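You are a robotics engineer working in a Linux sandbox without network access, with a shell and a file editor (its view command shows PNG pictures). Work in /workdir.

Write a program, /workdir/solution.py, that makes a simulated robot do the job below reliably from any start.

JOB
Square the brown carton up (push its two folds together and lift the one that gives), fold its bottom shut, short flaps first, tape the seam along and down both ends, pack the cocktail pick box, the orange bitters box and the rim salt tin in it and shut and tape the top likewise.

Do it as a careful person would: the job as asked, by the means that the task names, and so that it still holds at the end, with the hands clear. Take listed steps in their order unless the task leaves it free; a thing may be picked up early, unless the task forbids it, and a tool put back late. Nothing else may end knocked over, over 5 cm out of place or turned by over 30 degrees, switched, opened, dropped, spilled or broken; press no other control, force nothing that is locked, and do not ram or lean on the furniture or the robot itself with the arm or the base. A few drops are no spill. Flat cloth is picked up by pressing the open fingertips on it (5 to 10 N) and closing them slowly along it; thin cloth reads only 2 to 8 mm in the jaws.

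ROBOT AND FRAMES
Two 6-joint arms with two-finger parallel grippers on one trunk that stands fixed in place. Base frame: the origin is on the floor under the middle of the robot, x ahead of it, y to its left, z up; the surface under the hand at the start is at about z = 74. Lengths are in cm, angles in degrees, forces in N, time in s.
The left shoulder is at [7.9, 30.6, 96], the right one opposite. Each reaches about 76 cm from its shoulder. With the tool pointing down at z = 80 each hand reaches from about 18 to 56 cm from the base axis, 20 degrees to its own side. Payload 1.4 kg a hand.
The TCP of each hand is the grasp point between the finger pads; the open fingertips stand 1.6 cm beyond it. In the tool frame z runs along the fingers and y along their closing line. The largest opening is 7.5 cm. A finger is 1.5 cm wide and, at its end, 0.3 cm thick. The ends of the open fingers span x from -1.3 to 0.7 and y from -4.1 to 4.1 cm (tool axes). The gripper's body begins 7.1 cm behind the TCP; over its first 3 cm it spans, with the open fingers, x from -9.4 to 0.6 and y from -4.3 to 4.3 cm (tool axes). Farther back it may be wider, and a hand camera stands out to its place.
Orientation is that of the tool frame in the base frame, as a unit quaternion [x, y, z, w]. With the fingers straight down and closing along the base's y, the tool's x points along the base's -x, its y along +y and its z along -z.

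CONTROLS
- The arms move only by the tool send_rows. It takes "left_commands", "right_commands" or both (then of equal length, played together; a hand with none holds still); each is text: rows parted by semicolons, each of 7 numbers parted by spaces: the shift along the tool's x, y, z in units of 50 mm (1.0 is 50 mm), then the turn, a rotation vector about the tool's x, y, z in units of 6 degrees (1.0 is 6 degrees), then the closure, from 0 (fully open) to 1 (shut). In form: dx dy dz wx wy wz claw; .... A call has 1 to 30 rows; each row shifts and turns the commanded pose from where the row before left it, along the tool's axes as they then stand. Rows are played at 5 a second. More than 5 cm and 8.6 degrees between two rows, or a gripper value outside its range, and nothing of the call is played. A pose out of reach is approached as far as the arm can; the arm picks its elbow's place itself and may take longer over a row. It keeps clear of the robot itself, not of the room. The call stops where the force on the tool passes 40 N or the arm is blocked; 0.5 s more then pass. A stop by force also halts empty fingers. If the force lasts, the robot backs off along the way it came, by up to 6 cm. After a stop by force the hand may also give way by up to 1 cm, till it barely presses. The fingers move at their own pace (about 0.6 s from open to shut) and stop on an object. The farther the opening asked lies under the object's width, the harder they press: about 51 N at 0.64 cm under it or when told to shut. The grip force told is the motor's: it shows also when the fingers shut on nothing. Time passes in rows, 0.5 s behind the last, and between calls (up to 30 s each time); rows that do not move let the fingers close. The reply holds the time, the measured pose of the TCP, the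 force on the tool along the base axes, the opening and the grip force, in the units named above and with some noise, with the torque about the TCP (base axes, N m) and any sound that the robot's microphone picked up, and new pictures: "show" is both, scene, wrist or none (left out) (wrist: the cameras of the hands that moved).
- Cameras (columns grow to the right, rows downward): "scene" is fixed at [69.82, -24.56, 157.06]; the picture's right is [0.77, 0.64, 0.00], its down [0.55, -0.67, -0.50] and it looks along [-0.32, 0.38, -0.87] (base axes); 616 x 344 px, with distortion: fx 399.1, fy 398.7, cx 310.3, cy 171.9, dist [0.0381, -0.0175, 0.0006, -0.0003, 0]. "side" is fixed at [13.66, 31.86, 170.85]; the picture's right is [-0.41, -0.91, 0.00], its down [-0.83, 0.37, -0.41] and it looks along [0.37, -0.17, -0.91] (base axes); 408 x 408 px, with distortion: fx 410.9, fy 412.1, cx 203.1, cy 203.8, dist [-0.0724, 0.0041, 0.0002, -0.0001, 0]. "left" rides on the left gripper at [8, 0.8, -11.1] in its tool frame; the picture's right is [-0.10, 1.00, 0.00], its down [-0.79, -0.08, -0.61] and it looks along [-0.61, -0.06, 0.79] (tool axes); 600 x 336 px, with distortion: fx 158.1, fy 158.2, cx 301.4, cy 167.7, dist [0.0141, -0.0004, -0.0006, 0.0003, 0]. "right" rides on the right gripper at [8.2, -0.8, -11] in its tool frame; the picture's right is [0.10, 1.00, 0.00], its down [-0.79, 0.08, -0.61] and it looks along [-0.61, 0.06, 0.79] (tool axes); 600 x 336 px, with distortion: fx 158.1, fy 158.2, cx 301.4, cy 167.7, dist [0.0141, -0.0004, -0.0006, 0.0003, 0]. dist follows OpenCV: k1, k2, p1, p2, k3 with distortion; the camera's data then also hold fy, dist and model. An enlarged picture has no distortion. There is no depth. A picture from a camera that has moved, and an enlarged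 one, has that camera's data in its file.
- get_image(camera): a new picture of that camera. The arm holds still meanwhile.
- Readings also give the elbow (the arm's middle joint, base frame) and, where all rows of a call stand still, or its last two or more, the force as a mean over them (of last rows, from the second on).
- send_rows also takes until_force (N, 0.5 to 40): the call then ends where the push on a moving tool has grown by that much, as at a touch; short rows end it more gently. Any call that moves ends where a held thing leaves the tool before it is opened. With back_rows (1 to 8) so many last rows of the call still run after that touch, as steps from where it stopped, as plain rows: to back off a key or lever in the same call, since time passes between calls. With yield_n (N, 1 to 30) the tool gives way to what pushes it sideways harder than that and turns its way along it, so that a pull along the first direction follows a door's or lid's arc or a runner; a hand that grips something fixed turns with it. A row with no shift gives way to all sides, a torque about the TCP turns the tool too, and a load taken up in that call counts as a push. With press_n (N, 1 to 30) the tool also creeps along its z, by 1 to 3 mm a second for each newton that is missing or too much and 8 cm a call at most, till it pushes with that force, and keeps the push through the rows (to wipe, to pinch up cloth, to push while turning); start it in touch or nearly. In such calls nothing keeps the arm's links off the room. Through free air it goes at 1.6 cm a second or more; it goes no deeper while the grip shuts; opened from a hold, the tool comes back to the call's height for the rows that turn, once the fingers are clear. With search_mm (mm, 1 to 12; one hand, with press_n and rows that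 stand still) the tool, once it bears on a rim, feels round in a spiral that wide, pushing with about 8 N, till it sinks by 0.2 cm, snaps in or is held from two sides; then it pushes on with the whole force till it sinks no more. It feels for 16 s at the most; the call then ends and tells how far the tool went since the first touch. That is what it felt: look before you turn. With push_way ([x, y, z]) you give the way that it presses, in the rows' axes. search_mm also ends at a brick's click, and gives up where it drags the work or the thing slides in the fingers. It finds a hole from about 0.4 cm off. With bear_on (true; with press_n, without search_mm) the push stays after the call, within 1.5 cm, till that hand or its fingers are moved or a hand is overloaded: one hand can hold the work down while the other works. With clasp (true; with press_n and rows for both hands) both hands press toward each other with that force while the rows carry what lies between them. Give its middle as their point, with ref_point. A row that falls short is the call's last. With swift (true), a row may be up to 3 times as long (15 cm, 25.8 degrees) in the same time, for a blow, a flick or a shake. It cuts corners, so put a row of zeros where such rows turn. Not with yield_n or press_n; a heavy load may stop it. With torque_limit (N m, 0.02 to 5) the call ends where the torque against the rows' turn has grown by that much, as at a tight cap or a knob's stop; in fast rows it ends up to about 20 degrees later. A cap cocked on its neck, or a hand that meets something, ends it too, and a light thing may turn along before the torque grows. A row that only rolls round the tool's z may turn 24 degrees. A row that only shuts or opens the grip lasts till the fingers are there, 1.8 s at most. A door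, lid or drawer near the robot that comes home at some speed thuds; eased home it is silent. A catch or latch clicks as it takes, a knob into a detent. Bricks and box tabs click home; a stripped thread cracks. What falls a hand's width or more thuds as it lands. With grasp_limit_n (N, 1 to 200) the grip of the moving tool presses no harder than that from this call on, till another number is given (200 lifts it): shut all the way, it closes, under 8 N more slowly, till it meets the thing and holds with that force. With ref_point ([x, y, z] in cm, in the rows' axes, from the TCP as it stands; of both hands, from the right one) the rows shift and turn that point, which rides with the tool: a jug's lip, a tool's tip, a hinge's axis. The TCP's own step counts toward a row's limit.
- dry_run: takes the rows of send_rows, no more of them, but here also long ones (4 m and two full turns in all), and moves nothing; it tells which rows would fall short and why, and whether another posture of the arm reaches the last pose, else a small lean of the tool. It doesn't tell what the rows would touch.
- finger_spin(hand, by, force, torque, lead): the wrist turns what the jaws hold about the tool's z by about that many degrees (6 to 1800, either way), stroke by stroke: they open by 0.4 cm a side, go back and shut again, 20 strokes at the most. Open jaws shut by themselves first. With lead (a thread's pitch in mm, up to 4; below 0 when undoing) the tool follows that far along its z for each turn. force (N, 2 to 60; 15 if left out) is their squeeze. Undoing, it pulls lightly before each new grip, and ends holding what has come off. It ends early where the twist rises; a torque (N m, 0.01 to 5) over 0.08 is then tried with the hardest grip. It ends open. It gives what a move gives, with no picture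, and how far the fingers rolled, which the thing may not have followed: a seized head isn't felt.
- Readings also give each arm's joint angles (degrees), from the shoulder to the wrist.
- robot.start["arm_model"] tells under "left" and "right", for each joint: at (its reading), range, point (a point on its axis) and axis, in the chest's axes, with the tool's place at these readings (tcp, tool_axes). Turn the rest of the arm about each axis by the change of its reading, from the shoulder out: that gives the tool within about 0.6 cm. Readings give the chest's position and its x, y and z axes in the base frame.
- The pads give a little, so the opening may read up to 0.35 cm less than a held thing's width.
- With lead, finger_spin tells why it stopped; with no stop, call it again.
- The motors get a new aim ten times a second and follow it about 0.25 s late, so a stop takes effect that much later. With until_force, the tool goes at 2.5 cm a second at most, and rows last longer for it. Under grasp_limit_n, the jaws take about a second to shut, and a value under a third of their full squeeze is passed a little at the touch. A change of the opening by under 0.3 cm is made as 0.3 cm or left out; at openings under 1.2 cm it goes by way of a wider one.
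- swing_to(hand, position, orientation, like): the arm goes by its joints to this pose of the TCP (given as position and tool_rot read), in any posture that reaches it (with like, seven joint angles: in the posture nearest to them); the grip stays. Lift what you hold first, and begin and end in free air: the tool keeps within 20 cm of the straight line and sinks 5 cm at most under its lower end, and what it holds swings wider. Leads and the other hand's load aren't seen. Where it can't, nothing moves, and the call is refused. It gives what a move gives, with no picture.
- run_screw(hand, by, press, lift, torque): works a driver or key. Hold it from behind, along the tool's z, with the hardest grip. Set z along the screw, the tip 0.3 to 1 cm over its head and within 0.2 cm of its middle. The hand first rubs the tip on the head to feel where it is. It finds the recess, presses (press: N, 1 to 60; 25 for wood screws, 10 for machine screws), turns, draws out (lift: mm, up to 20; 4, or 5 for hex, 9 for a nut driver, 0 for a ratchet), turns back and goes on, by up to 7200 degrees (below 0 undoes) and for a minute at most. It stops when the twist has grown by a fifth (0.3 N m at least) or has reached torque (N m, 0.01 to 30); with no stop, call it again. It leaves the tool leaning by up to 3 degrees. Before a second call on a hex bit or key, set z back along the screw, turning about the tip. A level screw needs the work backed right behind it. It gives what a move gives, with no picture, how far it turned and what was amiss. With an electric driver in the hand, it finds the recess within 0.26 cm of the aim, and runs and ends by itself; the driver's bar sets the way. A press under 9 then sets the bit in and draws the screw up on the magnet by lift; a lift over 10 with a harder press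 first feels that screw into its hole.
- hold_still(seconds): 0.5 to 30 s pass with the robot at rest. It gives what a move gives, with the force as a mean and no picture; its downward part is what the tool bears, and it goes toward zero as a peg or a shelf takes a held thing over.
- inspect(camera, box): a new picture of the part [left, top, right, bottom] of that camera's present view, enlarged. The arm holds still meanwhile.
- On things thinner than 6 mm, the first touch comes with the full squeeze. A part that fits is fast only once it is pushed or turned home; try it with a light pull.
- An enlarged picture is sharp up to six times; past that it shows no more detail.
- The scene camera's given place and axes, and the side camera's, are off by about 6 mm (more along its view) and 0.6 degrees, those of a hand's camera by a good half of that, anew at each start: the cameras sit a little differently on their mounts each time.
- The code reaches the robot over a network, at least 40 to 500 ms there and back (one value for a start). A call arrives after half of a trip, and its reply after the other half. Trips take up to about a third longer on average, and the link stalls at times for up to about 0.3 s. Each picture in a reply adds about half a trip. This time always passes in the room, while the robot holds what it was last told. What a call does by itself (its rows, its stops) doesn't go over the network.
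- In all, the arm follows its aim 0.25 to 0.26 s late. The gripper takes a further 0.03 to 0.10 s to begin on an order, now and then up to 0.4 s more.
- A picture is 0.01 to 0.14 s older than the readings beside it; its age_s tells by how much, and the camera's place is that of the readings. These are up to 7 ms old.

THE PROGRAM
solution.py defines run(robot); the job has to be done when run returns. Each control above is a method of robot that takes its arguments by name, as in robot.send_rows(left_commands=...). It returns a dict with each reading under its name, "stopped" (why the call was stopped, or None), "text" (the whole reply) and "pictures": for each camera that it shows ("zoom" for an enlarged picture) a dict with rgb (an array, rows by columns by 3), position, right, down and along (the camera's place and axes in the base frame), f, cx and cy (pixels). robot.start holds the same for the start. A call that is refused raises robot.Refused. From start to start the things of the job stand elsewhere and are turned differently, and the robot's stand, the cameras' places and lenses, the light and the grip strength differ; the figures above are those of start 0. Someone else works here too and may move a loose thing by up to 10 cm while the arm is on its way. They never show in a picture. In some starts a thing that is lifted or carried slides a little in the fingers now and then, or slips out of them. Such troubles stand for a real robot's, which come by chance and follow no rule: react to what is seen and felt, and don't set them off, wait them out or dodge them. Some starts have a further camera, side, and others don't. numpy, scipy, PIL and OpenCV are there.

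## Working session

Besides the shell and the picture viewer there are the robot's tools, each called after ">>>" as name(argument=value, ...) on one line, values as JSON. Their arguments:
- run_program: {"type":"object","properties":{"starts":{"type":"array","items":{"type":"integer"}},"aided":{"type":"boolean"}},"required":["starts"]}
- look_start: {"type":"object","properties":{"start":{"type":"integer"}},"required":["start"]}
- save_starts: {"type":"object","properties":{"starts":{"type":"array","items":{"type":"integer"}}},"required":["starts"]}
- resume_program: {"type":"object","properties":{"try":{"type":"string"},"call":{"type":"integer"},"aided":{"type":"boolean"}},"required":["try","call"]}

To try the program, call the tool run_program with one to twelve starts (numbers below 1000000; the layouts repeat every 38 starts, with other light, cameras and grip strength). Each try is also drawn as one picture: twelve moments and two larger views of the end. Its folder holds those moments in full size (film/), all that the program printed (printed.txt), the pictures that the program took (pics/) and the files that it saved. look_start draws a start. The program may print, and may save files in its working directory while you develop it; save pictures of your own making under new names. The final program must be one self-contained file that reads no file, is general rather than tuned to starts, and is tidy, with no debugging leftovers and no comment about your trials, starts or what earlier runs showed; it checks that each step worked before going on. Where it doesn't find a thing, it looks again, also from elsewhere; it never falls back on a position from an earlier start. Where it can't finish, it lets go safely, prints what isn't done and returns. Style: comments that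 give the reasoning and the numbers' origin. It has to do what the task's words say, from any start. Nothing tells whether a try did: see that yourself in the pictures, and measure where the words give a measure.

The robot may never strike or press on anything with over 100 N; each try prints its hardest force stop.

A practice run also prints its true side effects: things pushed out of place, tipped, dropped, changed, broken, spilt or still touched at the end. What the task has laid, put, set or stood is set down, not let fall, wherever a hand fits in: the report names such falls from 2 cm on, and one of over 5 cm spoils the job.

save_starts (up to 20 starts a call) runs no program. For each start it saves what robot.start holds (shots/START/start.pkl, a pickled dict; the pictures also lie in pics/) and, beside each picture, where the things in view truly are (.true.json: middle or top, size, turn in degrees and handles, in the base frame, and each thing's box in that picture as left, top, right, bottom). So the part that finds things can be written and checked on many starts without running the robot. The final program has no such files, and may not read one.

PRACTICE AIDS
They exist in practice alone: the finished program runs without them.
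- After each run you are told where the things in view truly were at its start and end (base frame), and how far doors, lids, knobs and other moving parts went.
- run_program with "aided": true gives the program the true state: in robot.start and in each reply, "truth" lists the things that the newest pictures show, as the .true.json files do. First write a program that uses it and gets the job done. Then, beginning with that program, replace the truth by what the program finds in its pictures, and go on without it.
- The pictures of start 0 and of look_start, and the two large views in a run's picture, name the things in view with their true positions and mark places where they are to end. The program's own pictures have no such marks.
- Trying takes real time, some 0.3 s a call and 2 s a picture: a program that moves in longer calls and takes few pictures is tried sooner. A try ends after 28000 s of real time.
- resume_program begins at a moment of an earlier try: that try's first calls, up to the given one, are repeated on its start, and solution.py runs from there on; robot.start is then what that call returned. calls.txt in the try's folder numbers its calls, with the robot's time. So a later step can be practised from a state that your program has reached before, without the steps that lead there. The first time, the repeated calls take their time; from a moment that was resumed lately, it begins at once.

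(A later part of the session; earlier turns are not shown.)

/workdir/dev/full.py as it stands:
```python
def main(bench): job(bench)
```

>>> resume_program(try="082_start645779", call=228, aided=true)

```text
start 645779: the program ran to its end; ended at 501 s after 38 calls; force stops 0; side effects: none; picture: runs/085_start645779/film.png
truly, at the start (base frame, cm): brown carton middle [41.3, 7.4, 74.2], turned -50.0 degrees; cocktail pick box middle [38.1, 35.5, 76.0], turned 94.0 degrees; brown carton inside top [37.8, 4.5, 81.8], turned -50.0 degrees; orange bitters box middle [29.1, 35.0, 76.9], turned 94.0 degrees; rim salt tin middle [47.4, 36.1, 76.8], turned 94.0 degrees; brown carton left bottom flap middle [32.8, 4.2, 74.8], turned to 0.0 degrees (shut 90.0, open 0.0); brown carton front bottom flap middle [34.5, 1.7, 74.2], turned to 0.0 degrees (shut 90.0, open 0.0); brown carton left wall middle [39.3, 9.7, 74.8], turned to 2.0 degrees (shut 90.0, open 0.0); gift board middle [38.6, 35.6, 74.4], turned 94.0 degrees; brown carton back bottom flap middle [44.1, -9.8, 75.1], turned to 0.0 degrees (shut 90.0, open 0.0); brown carton right bottom flap middle [46.3, -11.9, 74.4], turned to -0.0 degrees (shut 90.0, open 0.0); brown carton left top flap middle [45.9, 15.1, 74.8], turned to 0.0 degrees (shut 90.0, open 0.0); brown carton back wall middle [50.9, -4.1, 75.1], turned to 178.0 degrees (shut 90.0, open 0.0); brown carton front top flap middle [48.1, 13.1, 74.2], turned to 0.0 degrees (shut 90.0, open 0.0); brown carton back top flap middle [57.7, 1.5, 75.1], turned to 0.0 degrees (shut 90.0, open 0.0); red tape gun middle [43.4, -33.6, 77.8], turned 2.0 degrees
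truly, at the end (base frame, cm): brown carton middle [30.0, 6.7, 86.6], turned -71.0 degrees; cocktail pick box middle [38.1, 35.5, 76.0], turned 94.0 degrees; brown carton inside top [37.3, 9.2, 91.1], turned -71.0 degrees; orange bitters box middle [29.1, 35.0, 76.9], turned 94.0 degrees; rim salt tin middle [47.4, 36.1, 76.8], turned 94.0 degrees; brown carton back bottom flap middle [41.8, 10.0, 94.0], turned to 53.3 degrees (shut 90.0, open 0.0); brown carton front bottom flap middle [32.9, 7.7, 94.0], turned to 52.8 degrees (shut 90.0, open 0.0); brown carton back wall middle [44.7, 11.0, 86.6], turned to 92.6 degrees (shut 90.0, open 0.0); brown carton right bottom flap middle [39.7, 2.4, 91.2], turned to 92.3 degrees (shut 90.0, open 0.0); brown carton left bottom flap middle [35.0, 15.3, 91.1], turned to 93.4 degrees (shut 90.0, open 0.0); brown carton left wall middle [33.9, 19.0, 86.6], turned to 87.4 degrees (shut 90.0, open 0.0); brown carton right wall middle [40.8, -1.3, 86.6], turned to 87.4 degrees (shut 90.0, open 0.0); brown carton back top flap middle [44.7, 11.0, 77.8], turned to 0.8 degrees (shut 90.0, open 0.0); brown carton front top flap middle [30.1, 6.7, 77.8], turned to 2.0 degrees (shut 90.0, open 0.0); brown carton left top flap middle [33.9, 19.0, 78.2], turned to -0.0 degrees (shut 90.0, open 0.0); brown carton right top flap middle [40.8, -1.3, 78.2], turned to 0.0 degrees (shut 90.0, open 0.0)
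truly, parts that move: brown carton left bottom flap turns from 90 (shut) to 0 (open) degrees: 0 at the start, 0 to 93.4 on the way, 93.4 at the end; brown carton front bottom flap turns from 90 (shut) to 0 (open) degrees: 0 at the start, -1.4 to 90.4 on the way, 52.8 at the end; brown carton left wall turns from 90 (shut) to 0 (open) degrees: 2 at the start, 2 to 87.5 on the way, 87.4 at the end; brown carton back bottom flap turns from 90 (shut) to 0 (open) degrees: 0 at the start, 0 to 90.4 on the way, 53.3 at the end; brown carton right bottom flap turns from 90 (shut) to 0 (open) degrees: -0 at the start, -0 to 92.3 on the way, 92.3 at the end; brown carton left top flap turns from 90 (shut) to 0 (open) degrees: 0 at the start, 0 to 0 on the way, -0 at the end; brown carton back wall turns from 90 (shut) to 0 (open) degrees: 178 at the start, 92.5 to 178 on the way, 92.6 at the end; brown carton front top flap turns from 90 (shut) to 0 (open) degrees: 0 at the start, 0 to 10 on the way, 2 at the end
```

```bash
cd /workdir/runs/085_start645779; tail -16 log.txt | cut -c1-200; cd /workdir/dev; sed -i 's/^Bench.follow=.*/Bench.follow=lambda s,p,part:(s.play(p,part),0)[1]/' t21.py; (python3 t21.py 0 > /tmp/d0.txt 2>&1 &) ; (python3 t21.py 1 > /tmp/d1.txt 2>&1 &) ; sleep 570
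```

```text
244 look [7.1 6.6] [-0.1  0.2] 87.52 [] err [0.1 0.1 0.1] 0.3 |C 30.3 6.9 86.6 y -71.0 t 90 W 88 b 93 92 -1 53 t 0 0 1 1
244 fold it 0.75 ['left', 'right']
250 look [7.6] [ 0.  -0.1] 87.25 [] err [0.2 0.1 0.1] 0.3 |C 30.3 6.9 86.6 y -71.0 t 90 W 88 b 93 92 -1 53 t 0 0 1 1
251 left [[-0.55, 0.78, -0.29], [0.78, 0.36, -0.51], [-0.29, -0.51, -0.81], [11.82, 0.46, 1.79]] 51.24
251 right [[-0.6, -0.56, -0.57], [-0.79, 0.5, 0.35], [0.09, 0.66, -0.74], [1.35, -1.1, 6.53]] 34.56
252 follow 2 [11.9 -0.1  0. ] [-0.5 -0.3  0.5] [ 4.   1.4 20.6] [-1.2 -0.2  6. ] [-0.4  0.1 -0.2] [-2.4 -0.2  0.2] |C 29.9 6.7 86.6 y -71.0 t 90 W 87 b 93 92 3 90 t 0 0 4 -2
253 follow 3 [11.8 -0.1  0. ] [-0.5 -0.2  0.5] [ 4.9  1.8 20. ] [-0.1 -0.1  6. ] [ 0.1  0.1 -0.2] [-3.6 -0.6  1.5] |C 29.9 6.7 86.6 y -71.0 t 90 W 87 b 93 92 11 90 t 0 0 4 -2
254 follow 4 [11.8 -0.1  0.1] [-0.4 -0.2  0.4] [ 5.7  2.4 17.6] [ 1.4 -0.2  5.5] [ 0.1  0.1 -0.1] [-6.6 -3.2  3.9] |C 29.9 6.7 86.6 y -71.0 t 90 W 87 b 93 92 22 90 t 0 0 4 -2
255 follow 5 [11.7 -0.2  0.1] [-0.3 -0.2  0.4] [ 2.6  3.8 13.2] [ 2.8 -0.1  4.5] [0.1 0.1 0.2] [-3.   0.8  4.5] |C 29.9 6.7 86.6 y -71.0 t 90 W 87 b 93 92 37 90 t 0 0 4 -2
256 follow 6 [11.6 -0.2  0.1] [-0.2 -0.2  0.4] [ 6.1  2.7 14.4] [ 3.7 -0.1  3.6] [0.1 0.1 0.4] [-5.9  0.3  4.5] |C 29.9 6.7 86.6 y -71.0 t 90 W 87 b 93 92 50 90 t 0 0 4 -3
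257 follow 7 [11.4 -0.2  0.2] [-0.1 -0.2  0.3] [ 2.9  4.4 10.4] [ 4.2 -0.1  2.7] [0.3 0.1 0.5] [1.7 1.3 4.8] |C 29.8 6.7 86.6 y -71.0 t 90 W 87 b 93 92 64 90 t 0 0 5 -4
258 follow 8 [11.3 -0.2  0.2] [ 0.  -0.1  0.3] [ 7.8  3.4 13.1] [ 4.4 -0.1  1.6] [0.6 0.1 0.6] [-0.4  0.4  5. ] |C 29.7 6.6 86.6 y -71.0 t 90 W 87 b 93 92 78 90 t 0 0 6 -4
259 follow 9 [10.9 -0.3  0.2] [ 0.4 -0.1  0.3] [1.4 2.6 6.4] [ 6.1 -0.   1.2] [-0.7  0.  -0.1] [2.9 0.6 4. ] |C 29.3 6.5 86.6 y -71.0 t 90 W 87 b 93 92 84 90 t 0 0 9 -4
260 follow 10 [10.8 -0.3  0.2] [ 0.5 -0.   0.3] [1.5 5.4 7.8] [5.7 0.3 0.3] [-0.3 -0.4 -0.3] [0.2 0.7 6.5] |C 29.1 6.4 86.6 y -71.0 t 90 W 87 b 93 92 90 90 t 0 0 10 -6
261 |C 29.1 6.4 86.6 y -71.0 t 90 W 87 b 93 92 90 90 t 0 0 10 -6
266 look [6.5 8.3 7.1 6.5 8.3 7.1] [-0.3 -0.2] 87.84 [51.9] err [0.3 0.2 0.1] 0.4 |C 30.0 6.7 86.6 y -71.0 t 90 W 87 b 93 92 53 53 t 0 0 2 1
```

```bash
sleep 575
```

```text
(no output)
```

```bash
for i in $(seq 57); do pgrep -f t21.py >/dev/null || break; sleep 10; done; sort -n /tmp/d0.txt /tmp/d1.txt
```

```text
0 carries 8 fetches 1  88s
1 carries 6 fetches 1  57s
2 carries 6 fetches 2  65s
3 carries 5 fetches 3  70s
4 carries 6 fetches 2  130s
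5 carries 7 fetches 1 carry .35 156s
6 carries 6 fetches 1  231s
7 carries 8 fetches 1  68s
8 carries 8 fetches 1  83s
9 carries 0 fetches 0  s1 TTHE HANDS CANNOT GET AT THE CARTON TO SQUARE begin<sq 9s
10 carries 8 fetches 1  79s
11 carries 7 fetches 1  177s
12 carries 13 fetches 2  257s
13 carries 6 fetches 1  120s
14 carries 10 fetches 1  77s
15 carries 7 fetches 1  124s
16 carries 12 fetches 2  242s
17 carries 6 fetches 1  252s
18 carries 7 fetches 1 carry .39 149s
19 carries 9 fetches 3  73s
20 carries 9 fetches 1  122s
21 carries 8 fetches 1  69s
22 carries 10 fetches 4  104s
23 carries 7 fetches 1  53s
25 carries 9 fetches 2  71s
27 carries 8 fetches 1  70s
29 carries 6 fetches 3  211s
31 carries 7 fetches 1  79s
```

```bash
for i in $(seq 57); do pgrep -f "python3 t21" >/dev/null || break; sleep 10; done; sort -n /tmp/d0.txt /tmp/d1.txt | tail -14
```

```text
15 carries 7 fetches 1  124s
16 carries 12 fetches 2  242s
17 carries 6 fetches 1  252s
18 carries 7 fetches 1 carry .39 149s
19 carries 9 fetches 3  73s
20 carries 9 fetches 1  122s
21 carries 8 fetches 1  69s
22 carries 10 fetches 4  104s
23 carries 7 fetches 1  53s
24 carries 10 fetches 2  106s
25 carries 9 fetches 2  71s
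27 carries 8 fetches 1  70s
29 carries 6 fetches 3  211s
31 carries 7 fetches 1  79s
```

```bash
ps aux | grep t21 | head; uptime; cat /workdir/dev/lib.py | grep -n -A28 "^def drify"
```

```text
agent    10728  0.0  0.0   4320  2692 ?        S    04:12   0:00 grep t21
 04:12:29 up  7:52,  0 users,  load average: 2.10, 2.05, 1.78
86:def drify(b):
87-    r=b.rig;r.robot=Dummy()
88-    def move(paths,speed=8,loads=None,widths=None,rest=1,**o):
89-        for h,q in paths.items(): r.aim[h]=np.array(q)[-1];r.width[h]=float(np.ravel((widths or {}).get(h,r.width[h]))[-1])
90-    r.move=move;r.opening=lambda h:r.width[h];r.posture=lambda h:r.aim[h]
91-    G=globals();G['look']=G['locate']=lambda *a,**k:None;G['holds']=lambda *a:True;G['fit']=lambda *a:(0,1,0);G['terr']=lambda *a:""
92-    return b
```

```bash
for i in $(seq 57); do pgrep -f "3.13 t21" >/dev/null || break; sleep 10; done; sort -n /tmp/d0.txt /tmp/d1.txt | tail -n +26
```

```text
25 carries 9 fetches 2  71s
26 carries 8 fetches 2  159s
27 carries 8 fetches 1  70s
28 carries 12 fetches 3  104s
29 carries 6 fetches 3  211s
30 carries 10 fetches 3  85s
31 carries 7 fetches 1  79s
32 carries 10 fetches 1  123s
33 carries 9 fetches 1  92s
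35 carries 0 fetches 0  s1 TTHE HANDS CANNOT GET AT THE CARTON TO SQUARE begin<sq 9s
37 carries 8 fetches 3  76s
```

```bash
cd /workdir/dev; sort -n /tmp/d0.txt | tail -2; ./B full.py; cp -r ../src src_086
```

```text
30 carries 10 fetches 3  85s
32 carries 10 fetches 1  123s
```

>>> run_program(starts=[126,142,151,130,133,139,116,138,117,136,144,143], aided=true)

```text
start 126: the program ran to its end; ended at 2516 s after 1105 calls; force stops 7, the hardest at 46 N; side effects: tape gun on the floor; gun board was pushed out of place; picture: runs/086_start126/film.png
truly, at the start (base frame, cm): brown carton middle [32.0, 25.4, 74.2], turned -44.0 degrees; cocktail pick box middle [13.7, 52.9, 76.0], turned 42.0 degrees; brown carton inside top [28.9, 22.2, 81.8], turned -44.0 degrees; orange bitters box middle [7.7, 59.6, 76.9], turned 42.0 degrees; rim salt tin middle [19.9, 45.9, 76.8], turned 42.0 degrees; brown carton left wall middle [29.9, 27.5, 74.8], turned to 2.0 degrees (shut 90.0, open 0.0); brown carton left bottom flap middle [24.0, 21.4, 74.8], turned to 0.0 degrees (shut 90.0, open 0.0); brown carton left top flap middle [35.8, 33.5, 74.8], turned to 0.0 degrees (shut 90.0, open 0.0); brown carton front bottom flap middle [25.9, 19.0, 74.2], turned to 0.0 degrees (shut 90.0, open 0.0); brown carton back bottom flap middle [36.6, 8.5, 75.1], turned to 0.0 degrees (shut 90.0, open 0.0); brown carton front top flap middle [38.2, 31.7, 74.2], turned to 0.0 degrees (shut 90.0, open 0.0); brown carton back wall middle [42.8, 14.9, 75.1], turned to 178.0 degrees (shut 90.0, open 0.0); gift board middle [14.0, 52.5, 74.4], turned 42.0 degrees; brown carton back top flap middle [49.0, 21.3, 75.1], turned to 0.0 degrees (shut 90.0, open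 0.0)
truly, at the end (base frame, cm): brown carton middle [39.3, 6.6, 79.2], turned -129.0 degrees; cocktail pick box middle [34.3, 6.0, 75.8], turned 52.0 degrees; brown carton inside top [33.3, 11.4, 74.8], turned -129.0 degrees; orange bitters box middle [33.0, 14.1, 76.7], turned 55.0 degrees; rim salt tin middle [40.7, 13.8, 76.6], turned -171.0 degrees; brown carton back top flap middle [27.0, 15.6, 88.1], turned to 1.1 degrees (shut 90.0, open 0.0); brown carton right top flap middle [26.5, 2.8, 87.7], turned to 1.4 degrees (shut 90.0, open 0.0); brown carton left top flap middle [39.7, 19.4, 87.7], turned to 1.3 degrees (shut 90.0, open 0.0); brown carton front top flap middle [39.0, 6.8, 88.1], turned to 5.7 degrees (shut 90.0, open 0.0); brown carton back wall middle [26.9, 15.7, 79.2], turned to 92.6 degrees (shut 90.0, open 0.0); brown carton right wall middle [26.4, 2.8, 79.2], turned to 87.4 degrees (shut 90.0, open 0.0); brown carton left wall middle [39.8, 19.5, 79.2], turned to 87.4 degrees (shut 90.0, open 0.0); brown carton back bottom flap middle [29.9, 13.3, 74.2], turned to 90.0 degrees (shut 90.0, open 0.0); brown carton right bottom flap middle [28.7, 5.9, 74.5], turned to 89.7 degrees (shut 90.0, open 0.0); brown carton left bottom flap middle [37.5, 16.4, 74.5], turned to 89.7 degrees (shut 90.0, open 0.0); brown carton front bottom flap middle [36.3, 9.0, 74.2], turned to 90.0 degrees (shut 90.0, open 0.0)
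truly, parts that move: brown carton left wall turns from 90 (shut) to 0 (open) degrees: 2 at the start, 2 to 135 on the way, 87.4 at the end; brown carton left bottom flap turns from 90 (shut) to 0 (open) degrees: 0 at the start, 0 to 153.8 on the way, 89.7 at the end; brown carton left top flap turns from 90 (shut) to 0 (open) degrees: 0 at the start, 0 to 2.4 on the way, 1.3 at the end; brown carton front bottom flap turns from 90 (shut) to 0 (open) degrees: 0 at the start, -5 to 90.4 on the way, 90 at the end; brown carton back bottom flap turns from 90 (shut) to 0 (open) degrees: 0 at the start, 0 to 90.4 on the way, 90 at the end; brown carton front top flap turns from 90 (shut) to 0 (open) degrees: 0 at the start, -5.5 to 18.6 on the way, 5.7 at the end; brown carton back wall turns from 90 (shut) to 0 (open) degrees: 178 at the start, 45 to 178 on the way, 92.6 at the end; brown carton back top flap turns from 90 (shut) to 0 (open) degrees: 0 at the start, -1.8 to 7.2 on the way, 1.1 at the end

start 142: the program ran to its end; ended at 1010 s after 466 calls; force stops 0; side effects: none; picture: runs/086_start142/film.png
truly, at the start (base frame, cm): brown carton middle [38.8, -27.2, 74.2], turned -144.0 degrees; cocktail pick box middle [59.5, -10.3, 76.0], turned 17.0 degrees; brown carton inside top [36.2, -23.5, 81.8], turned -144.0 degrees; orange bitters box middle [56.8, -1.7, 76.9], turned 17.0 degrees; rim salt tin middle [62.2, -19.2, 76.8], turned 17.0 degrees; brown carton back top flap middle [31.8, -43.1, 75.1], turned to 0.0 degrees (shut 90.0, open 0.0); brown carton back wall middle [26.6, -35.9, 75.1], turned to 178.0 degrees (shut 90.0, open 0.0); brown carton front top flap middle [44.0, -34.4, 74.2], turned to 0.0 degrees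 (shut 90.0, open 0.0); brown carton left top flap middle [46.2, -32.3, 74.8], turned to 0.0 degrees (shut 90.0, open 0.0); brown carton left wall middle [41.2, -25.4, 74.8], turned to 2.0 degrees (shut 90.0, open 0.0); brown carton back bottom flap middle [21.4, -28.6, 75.1], turned to 0.0 degrees (shut 90.0, open 0.0); brown carton right bottom flap middle [19.2, -30.7, 74.4], turned to -0.0 degrees (shut 90.0, open 0.0); brown carton front bottom flap middle [33.6, -19.9, 74.2], turned to 0.0 degrees (shut 90.0, open 0.0); brown carton left bottom flap middle [36.3, -18.5, 74.8], turned to 0.0 degrees (shut 90.0, open 0.0); red tape gun middle [18.5, -56.7, 77.8], turned -37.0 degrees; tape gun board middle [18.7, -57.3, 74.4], turned -127.0 degrees
truly, at the end (base frame, cm): brown carton middle [42.5, -24.2, 79.1], turned 126.0 degrees; cocktail pick box middle [59.7, -10.1, 76.0], turned 17.0 degrees; brown carton inside top [49.4, -19.3, 76.3], turned 126.0 degrees; orange bitters box middle [56.9, -1.5, 76.9], turned 18.0 degrees; rim salt tin middle [62.4, -19.0, 76.8], turned 17.0 degrees; brown carton front top flap middle [41.0, -25.2, 87.8], turned to 0.5 degrees (shut 90.0, open 0.0); brown carton right top flap middle [40.9, -12.0, 89.0], turned to -0.0 degrees (shut 90.0, open 0.0); brown carton left top flap middle [53.3, -29.4, 89.0], turned to 0.0 degrees (shut 90.0, open 0.0); brown carton back top flap middle [53.0, -16.3, 91.0], turned to 1.0 degrees (shut 90.0, open 0.0); brown carton right wall middle [42.3, -11.0, 80.7], turned to 88.9 degrees (shut 90.0, open 0.0); brown carton front bottom flap middle [46.4, -21.4, 75.0], turned to 90.4 degrees (shut 90.0, open 0.0); brown carton left wall middle [54.8, -28.4, 80.7], turned to 88.9 degrees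 (shut 90.0, open 0.0); brown carton right bottom flap middle [45.4, -13.5, 76.2], turned to 91.0 degrees (shut 90.0, open 0.0); brown carton back wall middle [54.6, -15.2, 82.3], turned to 91.1 degrees (shut 90.0, open 0.0); brown carton left bottom flap middle [53.3, -24.7, 76.2], turned to 91.6 degrees (shut 90.0, open 0.0); brown carton back bottom flap middle [52.4, -16.8, 76.6], turned to 90.3 degrees (shut 90.0, open 0.0)
truly, parts that move: brown carton back top flap turns from 90 (shut) to 0 (open) degrees: 0 at the start, -0.3 to 9 on the way, 1 at the end; brown carton back wall turns from 90 (shut) to 0 (open) degrees: 178 at the start, 45 to 178 on the way, 91.1 at the end; brown carton front top flap turns from 90 (shut) to 0 (open) degrees: 0 at the start, -7.3 to 3.2 on the way, 0.5 at the end; brown carton left top flap turns from 90 (shut) to 0 (open) degrees: 0 at the start, 0 to 0 on the way, 0 at the end; brown carton left wall turns from 90 (shut) to 0 (open) degrees: 2 at the start, 2 to 135 on the way, 88.9 at the end; brown carton back bottom flap turns from 90 (shut) to 0 (open) degrees: 0 at the start, -32.1 to 90.5 on the way, 90.3 at the end; brown carton right bottom flap turns from 90 (shut) to 0 (open) degrees: -0 at the start, -0 to 154.7 on the way, 91 at the end; brown carton front bottom flap turns from 90 (shut) to 0 (open) degrees: 0 at the start, -0.1 to 90.5 on the way, 90.4 at the end

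start 151: the program ran to its end; ended at 1460 s after 662 calls; force stops 0; side effects: none; picture: runs/086_start151/film.png
truly, at the start (base frame, cm): brown carton middle [40.3, 11.5, 74.2], turned -85.0 degrees; cocktail pick box middle [54.3, 41.6, 76.0], turned -30.0 degrees; brown carton inside top [35.8, 11.1, 81.8], turned -85.0 degrees; orange bitters box middle [58.8, 49.4, 76.9], turned -30.0 degrees; rim salt tin middle [49.6, 33.6, 76.8], turned -30.0 degrees; brown carton back bottom flap middle [32.7, -4.2, 75.1], turned to 0.0 degrees (shut 90.0, open 0.0); brown carton front bottom flap middle [31.4, 10.7, 74.2], turned to 0.0 degrees (shut 90.0, open 0.0); brown carton back wall middle [41.5, -3.5, 75.1], turned to 178.0 degrees (shut 90.0, open 0.0); brown carton left bottom flap middle [31.5, 13.8, 74.8], turned to 0.0 degrees (shut 90.0, open 0.0); brown carton right wall middle [41.8, -6.5, 74.4], turned to 2.0 degrees (shut 90.0, open 0.0); brown carton left wall middle [40.0, 14.5, 74.8], turned to 2.0 degrees (shut 90.0, open 0.0); brown carton back top flap middle [50.4, -2.7, 75.1], turned to 0.0 degrees (shut 90.0, open 0.0); brown carton right top flap middle [50.3, -5.7, 74.4], turned to -0.0 degrees (shut 90.0, open 0.0); brown carton front top flap middle [49.1, 12.2, 74.2], turned to 0.0 degrees (shut 90.0, open 0.0); brown carton left top flap middle [48.5, 15.2, 74.8], turned to 0.0 degrees (shut 90.0, open 0.0); red tape gun middle [43.5, -30.8, 77.8], turned -15.0 degrees
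truly, at the end (base frame, cm): brown carton middle [52.7, 18.0, 79.2], turned -33.0 degrees; brown carton left top flap middle [43.1, 15.3, 83.9], turned to 90.0 degrees (shut 90.0, open 0.0); brown carton left wall middle [39.8, 17.3, 79.2], turned to 87.5 degrees (shut 90.0, open 0.0); brown carton front top flap middle [50.6, 14.8, 84.3], turned to 90.3 degrees (shut 90.0, open 0.0); brown carton back top flap middle [46.9, 8.0, 84.3], turned to 90.2 degrees (shut 90.0, open 0.0); brown carton back wall middle [44.8, 4.8, 79.2], turned to 92.5 degrees (shut 90.0, open 0.0); brown carton right top flap middle [54.4, 7.5, 83.9], turned to 90.0 degrees (shut 90.0, open 0.0); red tape gun middle [44.3, -31.1, 77.8], turned -14.0 degrees; tape gun board middle [43.8, -31.2, 74.4], turned -105.0 degrees; gift board middle [54.0, 41.2, 74.4], turned -30.0 degrees; brown carton right wall middle [57.6, 5.5, 79.2], turned to 87.5 degrees (shut 90.0, open 0.0)
truly, parts that move: brown carton back bottom flap turns from 90 (shut) to 0 (open) degrees: 0 at the start, 0 to 90.4 on the way, 90 at the end; brown carton front bottom flap turns from 90 (shut) to 0 (open) degrees: 0 at the start, 0 to 90.4 on the way, 90 at the end; brown carton back wall turns from 90 (shut) to 0 (open) degrees: 178 at the start, 45 to 178 on the way, 92.5 at the end; brown carton left bottom flap turns from 90 (shut) to 0 (open) degrees: 0 at the start, 0 to 154.6 on the way, 89.7 at the end; brown carton right wall turns from 90 (shut) to 0 (open) degrees: 2 at the start, 2 to 135 on the way, 87.5 at the end; brown carton left wall turns from 90 (shut) to 0 (open) degrees: 2 at the start, 2 to 135 on the way, 87.5 at the end; brown carton back top flap turns from 90 (shut) to 0 (open) degrees: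 0 at the start, -4.7 to 90.3 on the way, 90.2 at the end; brown carton right top flap turns from 90 (shut) to 0 (open) degrees: -0 at the start, -0 to 146.1 on the way, 90 at the end

start 130: the program ran to its end; ended at 1670 s after 766 calls; force stops 0; side effects: none; picture: runs/086_start130/film.png
truly, at the start (base frame, cm): brown carton middle [31.0, 29.6, 74.2], turned -60.0 degrees; cocktail pick box middle [8.4, 53.8, 76.0], turned -136.0 degrees; brown carton inside top [27.1, 27.4, 81.8], turned -60.0 degrees; orange bitters box middle [14.6, 47.3, 76.9], turned -136.0 degrees; rim salt tin middle [2.0, 60.5, 76.8], turned -136.0 degrees; gift board middle [8.1, 54.2, 74.4], turned -136.0 degrees; brown carton left top flap middle [36.9, 36.4, 74.8], turned to 0.0 degrees (shut 90.0, open 0.0); brown carton left wall middle [29.5, 32.2, 74.8], turned to 2.0 degrees (shut 90.0, open 0.0); brown carton left bottom flap middle [22.1, 28.0, 74.8], turned to 0.0 degrees (shut 90.0, open 0.0); brown carton front top flap middle [38.7, 34.0, 74.2], turned to 0.0 degrees (shut 90.0, open 0.0); carton leaflet middle [60.3, 61.3, 87.3], turned -33.0 degrees; brown carton front bottom flap middle [23.3, 25.2, 74.2], turned to 0.0 degrees (shut 90.0, open 0.0)
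truly, at the end (base frame, cm): brown carton middle [39.3, 6.9, 79.2], turned 172.0 degrees; brown carton right top flap middle [33.2, 15.6, 83.9], turned to 90.0 degrees (shut 90.0, open 0.0); brown carton back top flap middle [40.2, 18.4, 84.3], turned to 90.4 degrees (shut 90.0, open 0.0); brown carton right wall middle [29.4, 16.0, 79.2], turned to 87.4 degrees (shut 90.0, open 0.0); brown carton front top flap middle [39.8, 10.7, 84.3], turned to 90.2 degrees (shut 90.0, open 0.0); brown carton back wall middle [40.7, 22.2, 79.2], turned to 92.6 degrees (shut 90.0, open 0.0); brown carton left top flap middle [46.8, 13.4, 83.9], turned to 90.3 degrees (shut 90.0, open 0.0); brown carton left wall middle [50.6, 13.1, 79.2], turned to 87.4 degrees (shut 90.0, open 0.0)
truly, parts that move: brown carton left top flap turns from 90 (shut) to 0 (open) degrees: 0 at the start, 0 to 144.6 on the way, 90.3 at the end; brown carton left wall turns from 90 (shut) to 0 (open) degrees: 2 at the start, 2 to 135 on the way, 87.4 at the end; brown carton left bottom flap turns from 90 (shut) to 0 (open) degrees: 0 at the start, 0 to 156.1 on the way, 89.7 at the end; brown carton front top flap turns from 90 (shut) to 0 (open) degrees: 0 at the start, -0.4 to 90.3 on the way, 90.2 at the end; brown carton front bottom flap turns from 90 (shut) to 0 (open) degrees: 0 at the start, -6.3 to 90.4 on the way, 90 at the end; brown carton back wall turns from 90 (shut) to 0 (open) degrees: 178 at the start, 45 to 178 on the way, 92.6 at the end; brown carton back bottom flap turns from 90 (shut) to 0 (open) degrees: 0 at the start, 0 to 90.4 on the way, 90 at the end; brown carton right wall turns from 90 (shut) to 0 (open) degrees: 2 at the start, 2 to 135 on the way, 87.4 at the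 end

start 133: the program ran to its end; ended at 1501 s after 726 calls; force stops 0; side effects: none; picture: runs/086_start133/film.png
truly, at the start (base frame, cm): brown carton middle [45.0, 10.5, 74.2], turned -66.0 degrees; cocktail pick box middle [51.6, 47.6, 76.0], turned -18.0 degrees; brown carton inside top [40.9, 8.7, 81.8], turned -66.0 degrees; orange bitters box middle [54.5, 56.1, 76.9], turned -18.0 degrees; rim salt tin middle [48.7, 38.7, 76.8], turned -18.0 degrees; brown carton left bottom flap middle [36.0, 9.8, 74.8], turned to 0.0 degrees (shut 90.0, open 0.0); brown carton front bottom flap middle [36.9, 6.9, 74.2], turned to 0.0 degrees (shut 90.0, open 0.0); brown carton back bottom flap middle [43.1, -6.8, 75.1], turned to 0.0 degrees (shut 90.0, open 0.0); brown carton left wall middle [43.8, 13.3, 74.8], turned to 2.0 degrees (shut 90.0, open 0.0); brown carton back wall middle [51.2, -3.1, 75.1], turned to 178.0 degrees (shut 90.0, open 0.0); brown carton left top flap middle [51.5, 16.8, 74.8], turned to 0.0 degrees (shut 90.0, open 0.0); brown carton front top flap middle [53.1, 14.2, 74.2], turned to 0.0 degrees (shut 90.0, open 0.0); brown carton back top flap middle [59.3, 0.5, 75.1], turned to 0.0 degrees (shut 90.0, open 0.0)
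truly, at the end (base frame, cm): brown carton middle [53.3, 13.2, 79.2], turned -39.0 degrees; brown carton left top flap middle [43.4, 11.5, 83.9], turned to 90.0 degrees (shut 90.0, open 0.0); brown carton left wall middle [40.4, 13.8, 79.2], turned to 87.5 degrees (shut 90.0, open 0.0); brown carton back top flap middle [46.4, 3.8, 84.3], turned to 90.2 degrees (shut 90.0, open 0.0); brown carton front top flap middle [50.8, 10.2, 84.3], turned to 90.3 degrees (shut 90.0, open 0.0); brown carton back wall middle [44.0, 0.9, 79.2], turned to 92.5 degrees (shut 90.0, open 0.0); brown carton right top flap middle [53.8, 2.5, 83.9], turned to 90.0 degrees (shut 90.0, open 0.0); brown carton back bottom flap middle [46.4, 3.8, 74.2], turned to 90.0 degrees (shut 90.0, open 0.0); red tape gun middle [49.5, -30.9, 77.8], turned 5.0 degrees; tape gun board middle [49.5, -31.4, 74.4], turned -86.0 degrees; brown carton right wall middle [56.9, 0.2, 79.2], turned to 87.5 degrees (shut 90.0, open 0.0)
truly, parts that move: brown carton left bottom flap turns from 90 (shut) to 0 (open) degrees: 0 at the start, 0 to 153.8 on the way, 89.7 at the end; brown carton front bottom flap turns from 90 (shut) to 0 (open) degrees: 0 at the start, -33.6 to 90.4 on the way, 90 at the end; brown carton back bottom flap turns from 90 (shut) to 0 (open) degrees: 0 at the start, 0 to 90.3 on the way, 90 at the end; brown carton left wall turns from 90 (shut) to 0 (open) degrees: 2 at the start, 2 to 135 on the way, 87.5 at the end; brown carton back wall turns from 90 (shut) to 0 (open) degrees: 178 at the start, 45 to 178 on the way, 92.5 at the end; brown carton left top flap turns from 90 (shut) to 0 (open) degrees: 0 at the start, 0 to 119.9 on the way, 90 at the end; brown carton front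 top flap turns from 90 (shut) to 0 (open) degrees: 0 at the start, -1.5 to 90.3 on the way, 90.3 at the end; brown carton back top flap turns from 90 (shut) to 0 (open) degrees: 0 at the start, -0.5 to 90.3 on the way, 90.2 at the end

start 139: the program ran to its end; ended at 693 s after 352 calls; force stops 0; side effects: carton is still touched; picture: runs/086_start139/film.png
truly, at the start (base frame, cm): brown carton middle [41.5, 9.4, 74.2], turned -56.0 degrees; cocktail pick box middle [57.3, 36.7, 76.0], turned 117.0 degrees; brown carton inside top [37.8, 6.9, 81.8], turned -56.0 degrees; orange bitters box middle [49.3, 32.5, 76.9], turned 117.0 degrees; rim salt tin middle [65.5, 41.0, 76.8], turned 117.0 degrees; brown carton left bottom flap middle [32.8, 7.1, 74.8], turned to 0.0 degrees (shut 90.0, open 0.0); brown carton front bottom flap middle [34.2, 4.4, 74.2], turned to 0.0 degrees (shut 90.0, open 0.0); brown carton left wall middle [39.8, 11.9, 74.8], turned to 2.0 degrees (shut 90.0, open 0.0); brown carton back bottom flap middle [42.6, -8.0, 75.1], turned to 0.0 degrees (shut 90.0, open 0.0); brown carton left top flap middle [46.9, 16.6, 74.8], turned to 0.0 degrees (shut 90.0, open 0.0); brown carton back wall middle [49.9, -3.0, 75.1], turned to 178.0 degrees (shut 90.0, open 0.0); brown carton front top flap middle [48.9, 14.3, 74.2], turned to 0.0 degrees (shut 90.0, open 0.0); brown carton back top flap middle [57.3, 1.9, 75.1], turned to 0.0 degrees (shut 90.0, open 0.0); gift board middle [57.7, 36.9, 74.4], turned 117.0 degrees; red tape gun middle [47.4, -31.3, 77.8], turned 0.0 degrees; tape gun board middle [47.8, -31.7, 74.4], turned -90.0 degrees
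truly, at the end (base frame, cm): brown carton middle [16.9, 25.3, 83.9], turned -91.0 degrees; cocktail pick box middle [57.3, 36.7, 76.0], turned 117.0 degrees; brown carton inside top [23.0, 25.1, 90.3], turned -91.0 degrees; orange bitters box middle [49.3, 32.5, 76.9], turned 117.0 degrees; rim salt tin middle [65.5, 41.0, 76.8], turned 117.0 degrees; brown carton back bottom flap middle [28.2, 24.3, 96.3], turned to 15.0 degrees (shut 90.0, open 0.0); brown carton right bottom flap middle [23.0, 17.9, 90.3], turned to 93.5 degrees (shut 90.0, open 0.0); brown carton back wall middle [31.6, 24.3, 88.2], turned to 92.6 degrees (shut 90.0, open 0.0); brown carton front bottom flap middle [17.8, 25.2, 91.8], turned to 53.0 degrees (shut 90.0, open 0.0); brown carton left bottom flap middle [22.9, 31.7, 90.4], turned to 91.4 degrees (shut 90.0, open 0.0); brown carton right wall middle [24.1, 14.1, 86.0], turned to 87.4 degrees (shut 90.0, open 0.0); brown carton left wall middle [24.5, 35.5, 86.1], turned to 87.4 degrees (shut 90.0, open 0.0); brown carton back top flap middle [34.1, 24.3, 79.7], turned to -0.6 degrees (shut 90.0, open 0.0); brown carton right top flap middle [26.4, 14.0, 77.8], turned to -1.1 degrees (shut 90.0, open 0.0); brown carton left top flap middle [26.8, 35.4, 77.9], turned to 1.0 degrees (shut 90.0, open 0.0); brown carton front top flap middle [19.7, 25.3, 75.5], turned to 5.6 degrees (shut 90.0, open 0.0)
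truly, parts that move: brown carton left bottom flap turns from 90 (shut) to 0 (open) degrees: 0 at the start, 0 to 152.7 on the way, 91.4 at the end; brown carton front bottom flap turns from 90 (shut) to 0 (open) degrees: 0 at the start, -34 to 90.4 on the way, 53 at the end; brown carton left wall turns from 90 (shut) to 0 (open) degrees: 2 at the start, 2 to 135 on the way, 87.4 at the end; brown carton back bottom flap turns from 90 (shut) to 0 (open) degrees: 0 at the start, 0 to 38.9 on the way, 15 at the end; brown carton left top flap turns from 90 (shut) to 0 (open) degrees: 0 at the start, 0 to 1 on the way, 1 at the end; brown carton back wall turns from 90 (shut) to 0 (open) degrees: 178 at the start, 45 to 178 on the way, 92.6 at the end; brown carton front top flap turns from 90 (shut) to 0 (open) degrees: 0 at the start, -2.7 to 18.9 on the way, 5.6 at the end; brown carton back top flap turns from 90 (shut) to 0 (open) degrees: 0 at the start, -3.6 to 4.4 on the way, -0.6 at the end

start 116: the program ran to its end; ended at 1414 s after 679 calls; force stops 0; side effects: none; picture: runs/086_start116/film.png
truly, at the start (base frame, cm): brown carton middle [37.1, 4.4, 74.2], turned -74.0 degrees; cocktail pick box middle [53.5, 39.4, 76.0], turned 143.0 degrees; brown carton inside top [32.8, 3.2, 81.8], turned -74.0 degrees; orange bitters box middle [48.2, 32.1, 76.9], turned 143.0 degrees; rim salt tin middle [59.1, 46.9, 76.8], turned 143.0 degrees; brown carton left bottom flap middle [28.1, 5.0, 74.8], turned to 0.0 degrees (shut 90.0, open 0.0); brown carton front bottom flap middle [28.5, 2.0, 74.2], turned to 0.0 degrees (shut 90.0, open 0.0); brown carton left wall middle [36.3, 7.3, 74.8], turned to 2.0 degrees (shut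 90.0, open 0.0); brown carton back bottom flap middle [32.7, -12.5, 75.1], turned to 0.0 degrees (shut 90.0, open 0.0); brown carton back wall middle [41.2, -10.0, 75.1], turned to 178.0 degrees (shut 90.0, open 0.0); brown carton right bottom flap middle [33.9, -15.3, 74.4], turned to -0.0 degrees (shut 90.0, open 0.0); brown carton left top flap middle [44.4, 9.6, 74.8], turned to 0.0 degrees (shut 90.0, open 0.0); brown carton front top flap middle [45.6, 6.8, 74.2], turned to 0.0 degrees (shut 90.0, open 0.0); brown carton right wall middle [42.0, -12.9, 74.4], turned to 2.0 degrees (shut 90.0, open 0.0); brown carton back top flap middle [49.7, -7.6, 75.1], turned to 0.0 degrees (shut 90.0, open 0.0); gift board middle [53.8, 39.8, 74.4], turned 143.0 degrees
truly, at the end (base frame, cm): brown carton middle [46.3, 13.0, 79.2], turned -23.0 degrees; brown carton left top flap middle [37.3, 8.6, 83.9], turned to 90.0 degrees (shut 90.0, open 0.0); brown carton left wall middle [33.7, 10.0, 79.2], turned to 87.5 degrees (shut 90.0, open 0.0); brown carton front top flap middle [44.8, 9.5, 84.3], turned to 90.3 degrees (shut 90.0, open 0.0); brown carton back top flap middle [42.3, 2.1, 84.3], turned to 90.2 degrees (shut 90.0, open 0.0); brown carton back wall middle [40.8, -1.4, 79.2], turned to 92.5 degrees (shut 90.0, open 0.0); brown carton right top flap middle [49.8, 3.0, 83.9], turned to 90.3 degrees (shut 90.0, open 0.0); brown carton right wall middle [53.4, 1.6, 79.2], turned to 87.5 degrees (shut 90.0, open 0.0); red tape gun middle [45.4, -35.1, 77.8], turned 10.0 degrees; tape gun board middle [46.0, -35.3, 74.4], turned -80.0 degrees
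truly, parts that move: brown carton left bottom flap turns from 90 (shut) to 0 (open) degrees: 0 at the start, 0 to 153.1 on the way, 89.7 at the end; brown carton front bottom flap turns from 90 (shut) to 0 (open) degrees: 0 at the start, -12.1 to 90.4 on the way, 90 at the end; brown carton left wall turns from 90 (shut) to 0 (open) degrees: 2 at the start, 2 to 135 on the way, 87.5 at the end; brown carton back bottom flap turns from 90 (shut) to 0 (open) degrees: 0 at the start, 0 to 90.4 on the way, 90 at the end; brown carton back wall turns from 90 (shut) to 0 (open) degrees: 178 at the start, 45 to 178 on the way, 92.5 at the end; brown carton right bottom flap turns from 90 (shut) to 0 (open) degrees: -0 at the start, -0 to 153.5 on the way, 89.8 at the end; brown carton left top flap turns from 90 (shut) to 0 (open) degrees: 0 at the start, 0 to 122.5 on the way, 90 at the end; brown carton front top flap turns from 90 (shut) to 0 (open) degrees: 0 at the start, -3.3 to 90.6 on the way, 90.3 at the end

start 138: the program ran to its end; ended at 1530 s after 735 calls; force stops 0; side effects: none; picture: runs/086_start138/film.png
truly, at the start (base frame, cm): brown carton middle [41.7, 10.4, 74.2], turned -72.0 degrees; cocktail pick box middle [54.0, 43.2, 76.0], turned -89.0 degrees; brown carton inside top [37.5, 9.0, 81.8], turned -72.0 degrees; orange bitters box middle [63.0, 43.3, 76.9], turned -89.0 degrees; rim salt tin middle [44.7, 43.1, 76.8], turned -89.0 degrees; brown carton front bottom flap middle [33.3, 7.7, 74.2], turned to 0.0 degrees (shut 90.0, open 0.0); brown carton left bottom flap middle [32.7, 10.7, 74.8], turned to 0.0 degrees (shut 90.0, open 0.0); brown carton back bottom flap middle [37.8, -6.6, 75.1], turned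 to 0.0 degrees (shut 90.0, open 0.0); brown carton right bottom flap middle [39.1, -9.4, 74.4], turned to -0.0 degrees (shut 90.0, open 0.0); brown carton left wall middle [40.8, 13.2, 74.8], turned to 2.0 degrees (shut 90.0, open 0.0); brown carton back wall middle [46.3, -3.9, 75.1], turned to 178.0 degrees (shut 90.0, open 0.0); brown carton right wall middle [47.2, -6.8, 74.4], turned to 2.0 degrees (shut 90.0, open 0.0); gift board middle [53.5, 43.2, 74.4], turned -89.0 degrees; brown carton left top flap middle [48.9, 15.8, 74.8], turned to 0.0 degrees (shut 90.0, open 0.0); brown carton front top flap middle [50.2, 13.1, 74.2], turned to 0.0 degrees (shut 90.0, open 0.0); brown carton back top flap middle [54.8, -1.2, 75.1], turned to 0.0 degrees (shut 90.0, open 0.0)
truly, at the end (base frame, cm): brown carton middle [46.8, 0.9, 79.2], turned 152.0 degrees; brown carton right top flap middle [44.2, 11.2, 83.9], turned to 90.0 degrees (shut 90.0, open 0.0); brown carton right wall middle [40.8, 12.9, 79.2], turned to 87.5 degrees (shut 90.0, open 0.0); brown carton back top flap middle [51.7, 11.4, 84.3], turned to 90.3 degrees (shut 90.0, open 0.0); brown carton front top flap middle [48.6, 4.3, 84.3], turned to 90.2 degrees (shut 90.0, open 0.0); brown carton back wall middle [53.5, 14.8, 79.2], turned to 92.5 degrees (shut 90.0, open 0.0); brown carton left top flap middle [56.2, 4.5, 83.9], turned to 90.1 degrees (shut 90.0, open 0.0); red tape gun middle [46.9, -29.8, 77.8], turned -11.0 degrees; tape gun board middle [47.2, -30.4, 74.4], turned -100.0 degrees; brown carton left wall middle [59.6, 2.8, 79.2], turned to 87.5 degrees (shut 90.0, open 0.0)
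truly, parts that move: brown carton front bottom flap turns from 90 (shut) to 0 (open) degrees: 0 at the start, 0 to 90.4 on the way, 90 at the end; brown carton left bottom flap turns from 90 (shut) to 0 (open) degrees: 0 at the start, 0 to 153.2 on the way, 89.7 at the end; brown carton back bottom flap turns from 90 (shut) to 0 (open) degrees: 0 at the start, 0 to 90.4 on the way, 90 at the end; brown carton right bottom flap turns from 90 (shut) to 0 (open) degrees: -0 at the start, -0 to 153.2 on the way, 89.7 at the end; brown carton left wall turns from 90 (shut) to 0 (open) degrees: 2 at the start, 2 to 135 on the way, 87.5 at the end; brown carton back wall turns from 90 (shut) to 0 (open) degrees: 178 at the start, 45 to 178 on the way, 92.5 at the end; brown carton right wall turns from 90 (shut) to 0 (open) degrees: 2 at the start, 2 to 135 on the way, 87.5 at the end; brown carton left top flap turns from 90 (shut) to 0 (open) degrees: 0 at the start, -0.6 to 148 on the way, 90.1 at the end

start 117: the program ran to its end; ended at 1715 s after 749 calls; force stops 0; side effects: none; picture: runs/086_start117/film.png
truly, at the start (base frame, cm): cocktail pick box middle [58.7, -1.2, 76.0], turned -112.0 degrees; brown carton inside top [32.2, -12.7, 81.8], turned -139.0 degrees; orange bitters box middle [67.0, -4.6, 76.9], turned -112.0 degrees; rim salt tin middle [50.0, 2.2, 76.8], turned -112.0 degrees; brown carton back wall middle [23.8, -25.9, 75.1], turned to 178.0 degrees (shut 90.0, open 0.0); brown carton back top flap middle [29.6, -32.6, 75.1], turned to 0.0 degrees (shut 90.0, open 0.0); brown carton left wall middle [37.4, -14.1, 74.8], turned to 2.0 degrees (shut 90.0, open 0.0); brown carton front top flap middle [40.9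, -22.8, 74.2], turned to 0.0 degrees (shut 90.0, open 0.0); brown carton left top flap middle [42.9, -20.5, 74.8], turned to 0.0 degrees (shut 90.0, open 0.0); brown carton right top flap middle [27.1, -34.3, 74.4], turned to -0.0 degrees (shut 90.0, open 0.0); brown carton back bottom flap middle [18.0, -19.2, 75.1], turned to 0.0 degrees (shut 90.0, open 0.0); brown carton left bottom flap middle [31.8, -7.7, 74.8], turned to 0.0 degrees (shut 90.0, open 0.0); brown carton front bottom flap middle [29.3, -9.4, 74.2], turned to 0.0 degrees (shut 90.0, open 0.0); gift board middle [58.2, -1.1, 74.4], turned -112.0 degrees; carton leaflet middle [56.0, -53.5, 87.3], turned -131.0 degrees; red tape gun middle [8.6, -52.9, 77.8], turned -30.0 degrees
truly, at the end (base frame, cm): brown carton middle [45.7, -12.5, 79.2], turned -62.0 degrees; brown carton back top flap middle [35.3, -17.5, 84.3], turned to 90.3 degrees (shut 90.0, open 0.0); brown carton left top flap middle [35.4, -10.0, 83.9], turned to 90.0 degrees (shut 90.0, open 0.0); brown carton right top flap middle [42.2, -21.9, 83.9], turned to 90.0 degrees (shut 90.0, open 0.0); brown carton back wall middle [32.0, -19.3, 79.2], turned to 87.9 degrees (shut 90.0, open 0.0); brown carton front top flap middle [42.4, -14.3, 84.3], turned to 90.3 degrees (shut 90.0, open 0.0); brown carton left wall middle [33.7, -6.5, 79.2], turned to 92.1 degrees (shut 90.0, open 0.0); brown carton right wall middle [43.9, -25.3, 79.2], turned to 92.1 degrees (shut 90.0, open 0.0); brown carton back bottom flap middle [35.3, -17.5, 74.2], turned to 90.0 degrees (shut 90.0, open 0.0)
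truly, parts that move: brown carton back wall turns from 90 (shut) to 0 (open) degrees: 178 at the start, 45 to 178 on the way, 87.9 at the end; brown carton back top flap turns from 90 (shut) to 0 (open) degrees: 0 at the start, -0.6 to 90.8 on the way, 90.3 at the end; brown carton left wall turns from 90 (shut) to 0 (open) degrees: 2 at the start, 2 to 135 on the way, 92.1 at the end; brown carton front top flap turns from 90 (shut) to 0 (open) degrees: 0 at the start, 0 to 90.3 on the way, 90.3 at the end; brown carton left top flap turns from 90 (shut) to 0 (open) degrees: 0 at the start, 0 to 123 on the way, 90 at the end; brown carton right top flap turns from 90 (shut) to 0 (open) degrees: -0 at the start, -0 to 148.6 on the way, 90 at the end; brown carton back bottom flap turns from 90 (shut) to 0 (open) degrees: 0 at the start, 0 to 90.4 on the way, 90 at the end; brown carton left bottom flap turns from 90 (shut) to 0 (open) degrees: 0 at the start, 0 to 151.3 on the way, 89.7 at the end

start 136: the program ran to its end; ended at 1546 s after 737 calls; force stops 0; side effects: none; picture: runs/086_start136/film.png
truly, at the start (base frame, cm): cocktail pick box middle [64.4, 38.4, 76.0], turned 140.0 degrees; brown carton inside top [43.9, 10.0, 81.8], turned -99.0 degrees; orange bitters box middle [58.6, 31.5, 76.9], turned 140.0 degrees; rim salt tin middle [70.4, 45.4, 76.8], turned 140.0 degrees; brown carton back bottom flap middle [37.3, -4.2, 75.1], turned to 0.0 degrees (shut 90.0, open 0.0); brown carton right bottom flap middle [37.3, -7.2, 74.4], turned to -0.0 degrees (shut 90.0, open 0.0); brown carton front bottom flap middle [39.6, 10.7, 74.2], turned to 0.0 degrees (shut 90.0, open 0.0); brown carton left bottom flap middle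 [40.4, 13.6, 74.8], turned to 0.0 degrees (shut 90.0, open 0.0); brown carton back wall middle [46.1, -5.5, 75.1], turned to 178.0 degrees (shut 90.0, open 0.0); brown carton right wall middle [45.6, -8.5, 74.4], turned to 2.0 degrees (shut 90.0, open 0.0); brown carton left wall middle [48.8, 12.3, 74.8], turned to 2.0 degrees (shut 90.0, open 0.0); brown carton back top flap middle [54.9, -6.8, 75.1], turned to 0.0 degrees (shut 90.0, open 0.0); brown carton right top flap middle [54.0, -9.7, 74.4], turned to -0.0 degrees (shut 90.0, open 0.0); brown carton front top flap middle [57.1, 8.0, 74.2], turned to 0.0 degrees (shut 90.0, open 0.0); brown carton left top flap middle [57.2, 11.0, 74.8], turned to 0.0 degrees (shut 90.0, open 0.0)
truly, at the end (base frame, cm): brown carton middle [49.6, 15.9, 79.2], turned -23.0 degrees; brown carton left top flap middle [40.6, 11.6, 83.9], turned to 90.0 degrees (shut 90.0, open 0.0); brown carton left wall middle [37.1, 13.0, 79.2], turned to 87.4 degrees (shut 90.0, open 0.0); brown carton front top flap middle [48.1, 12.4, 84.3], turned to 90.3 degrees (shut 90.0, open 0.0); brown carton back top flap middle [45.6, 5.1, 84.3], turned to 90.2 degrees (shut 90.0, open 0.0); brown carton back wall middle [44.1, 1.6, 79.2], turned to 92.6 degrees (shut 90.0, open 0.0); brown carton right top flap middle [53.1, 5.9, 83.9], turned to 90.1 degrees (shut 90.0, open 0.0); brown carton right wall middle [56.7, 4.5, 79.2], turned to 87.4 degrees (shut 90.0, open 0.0)
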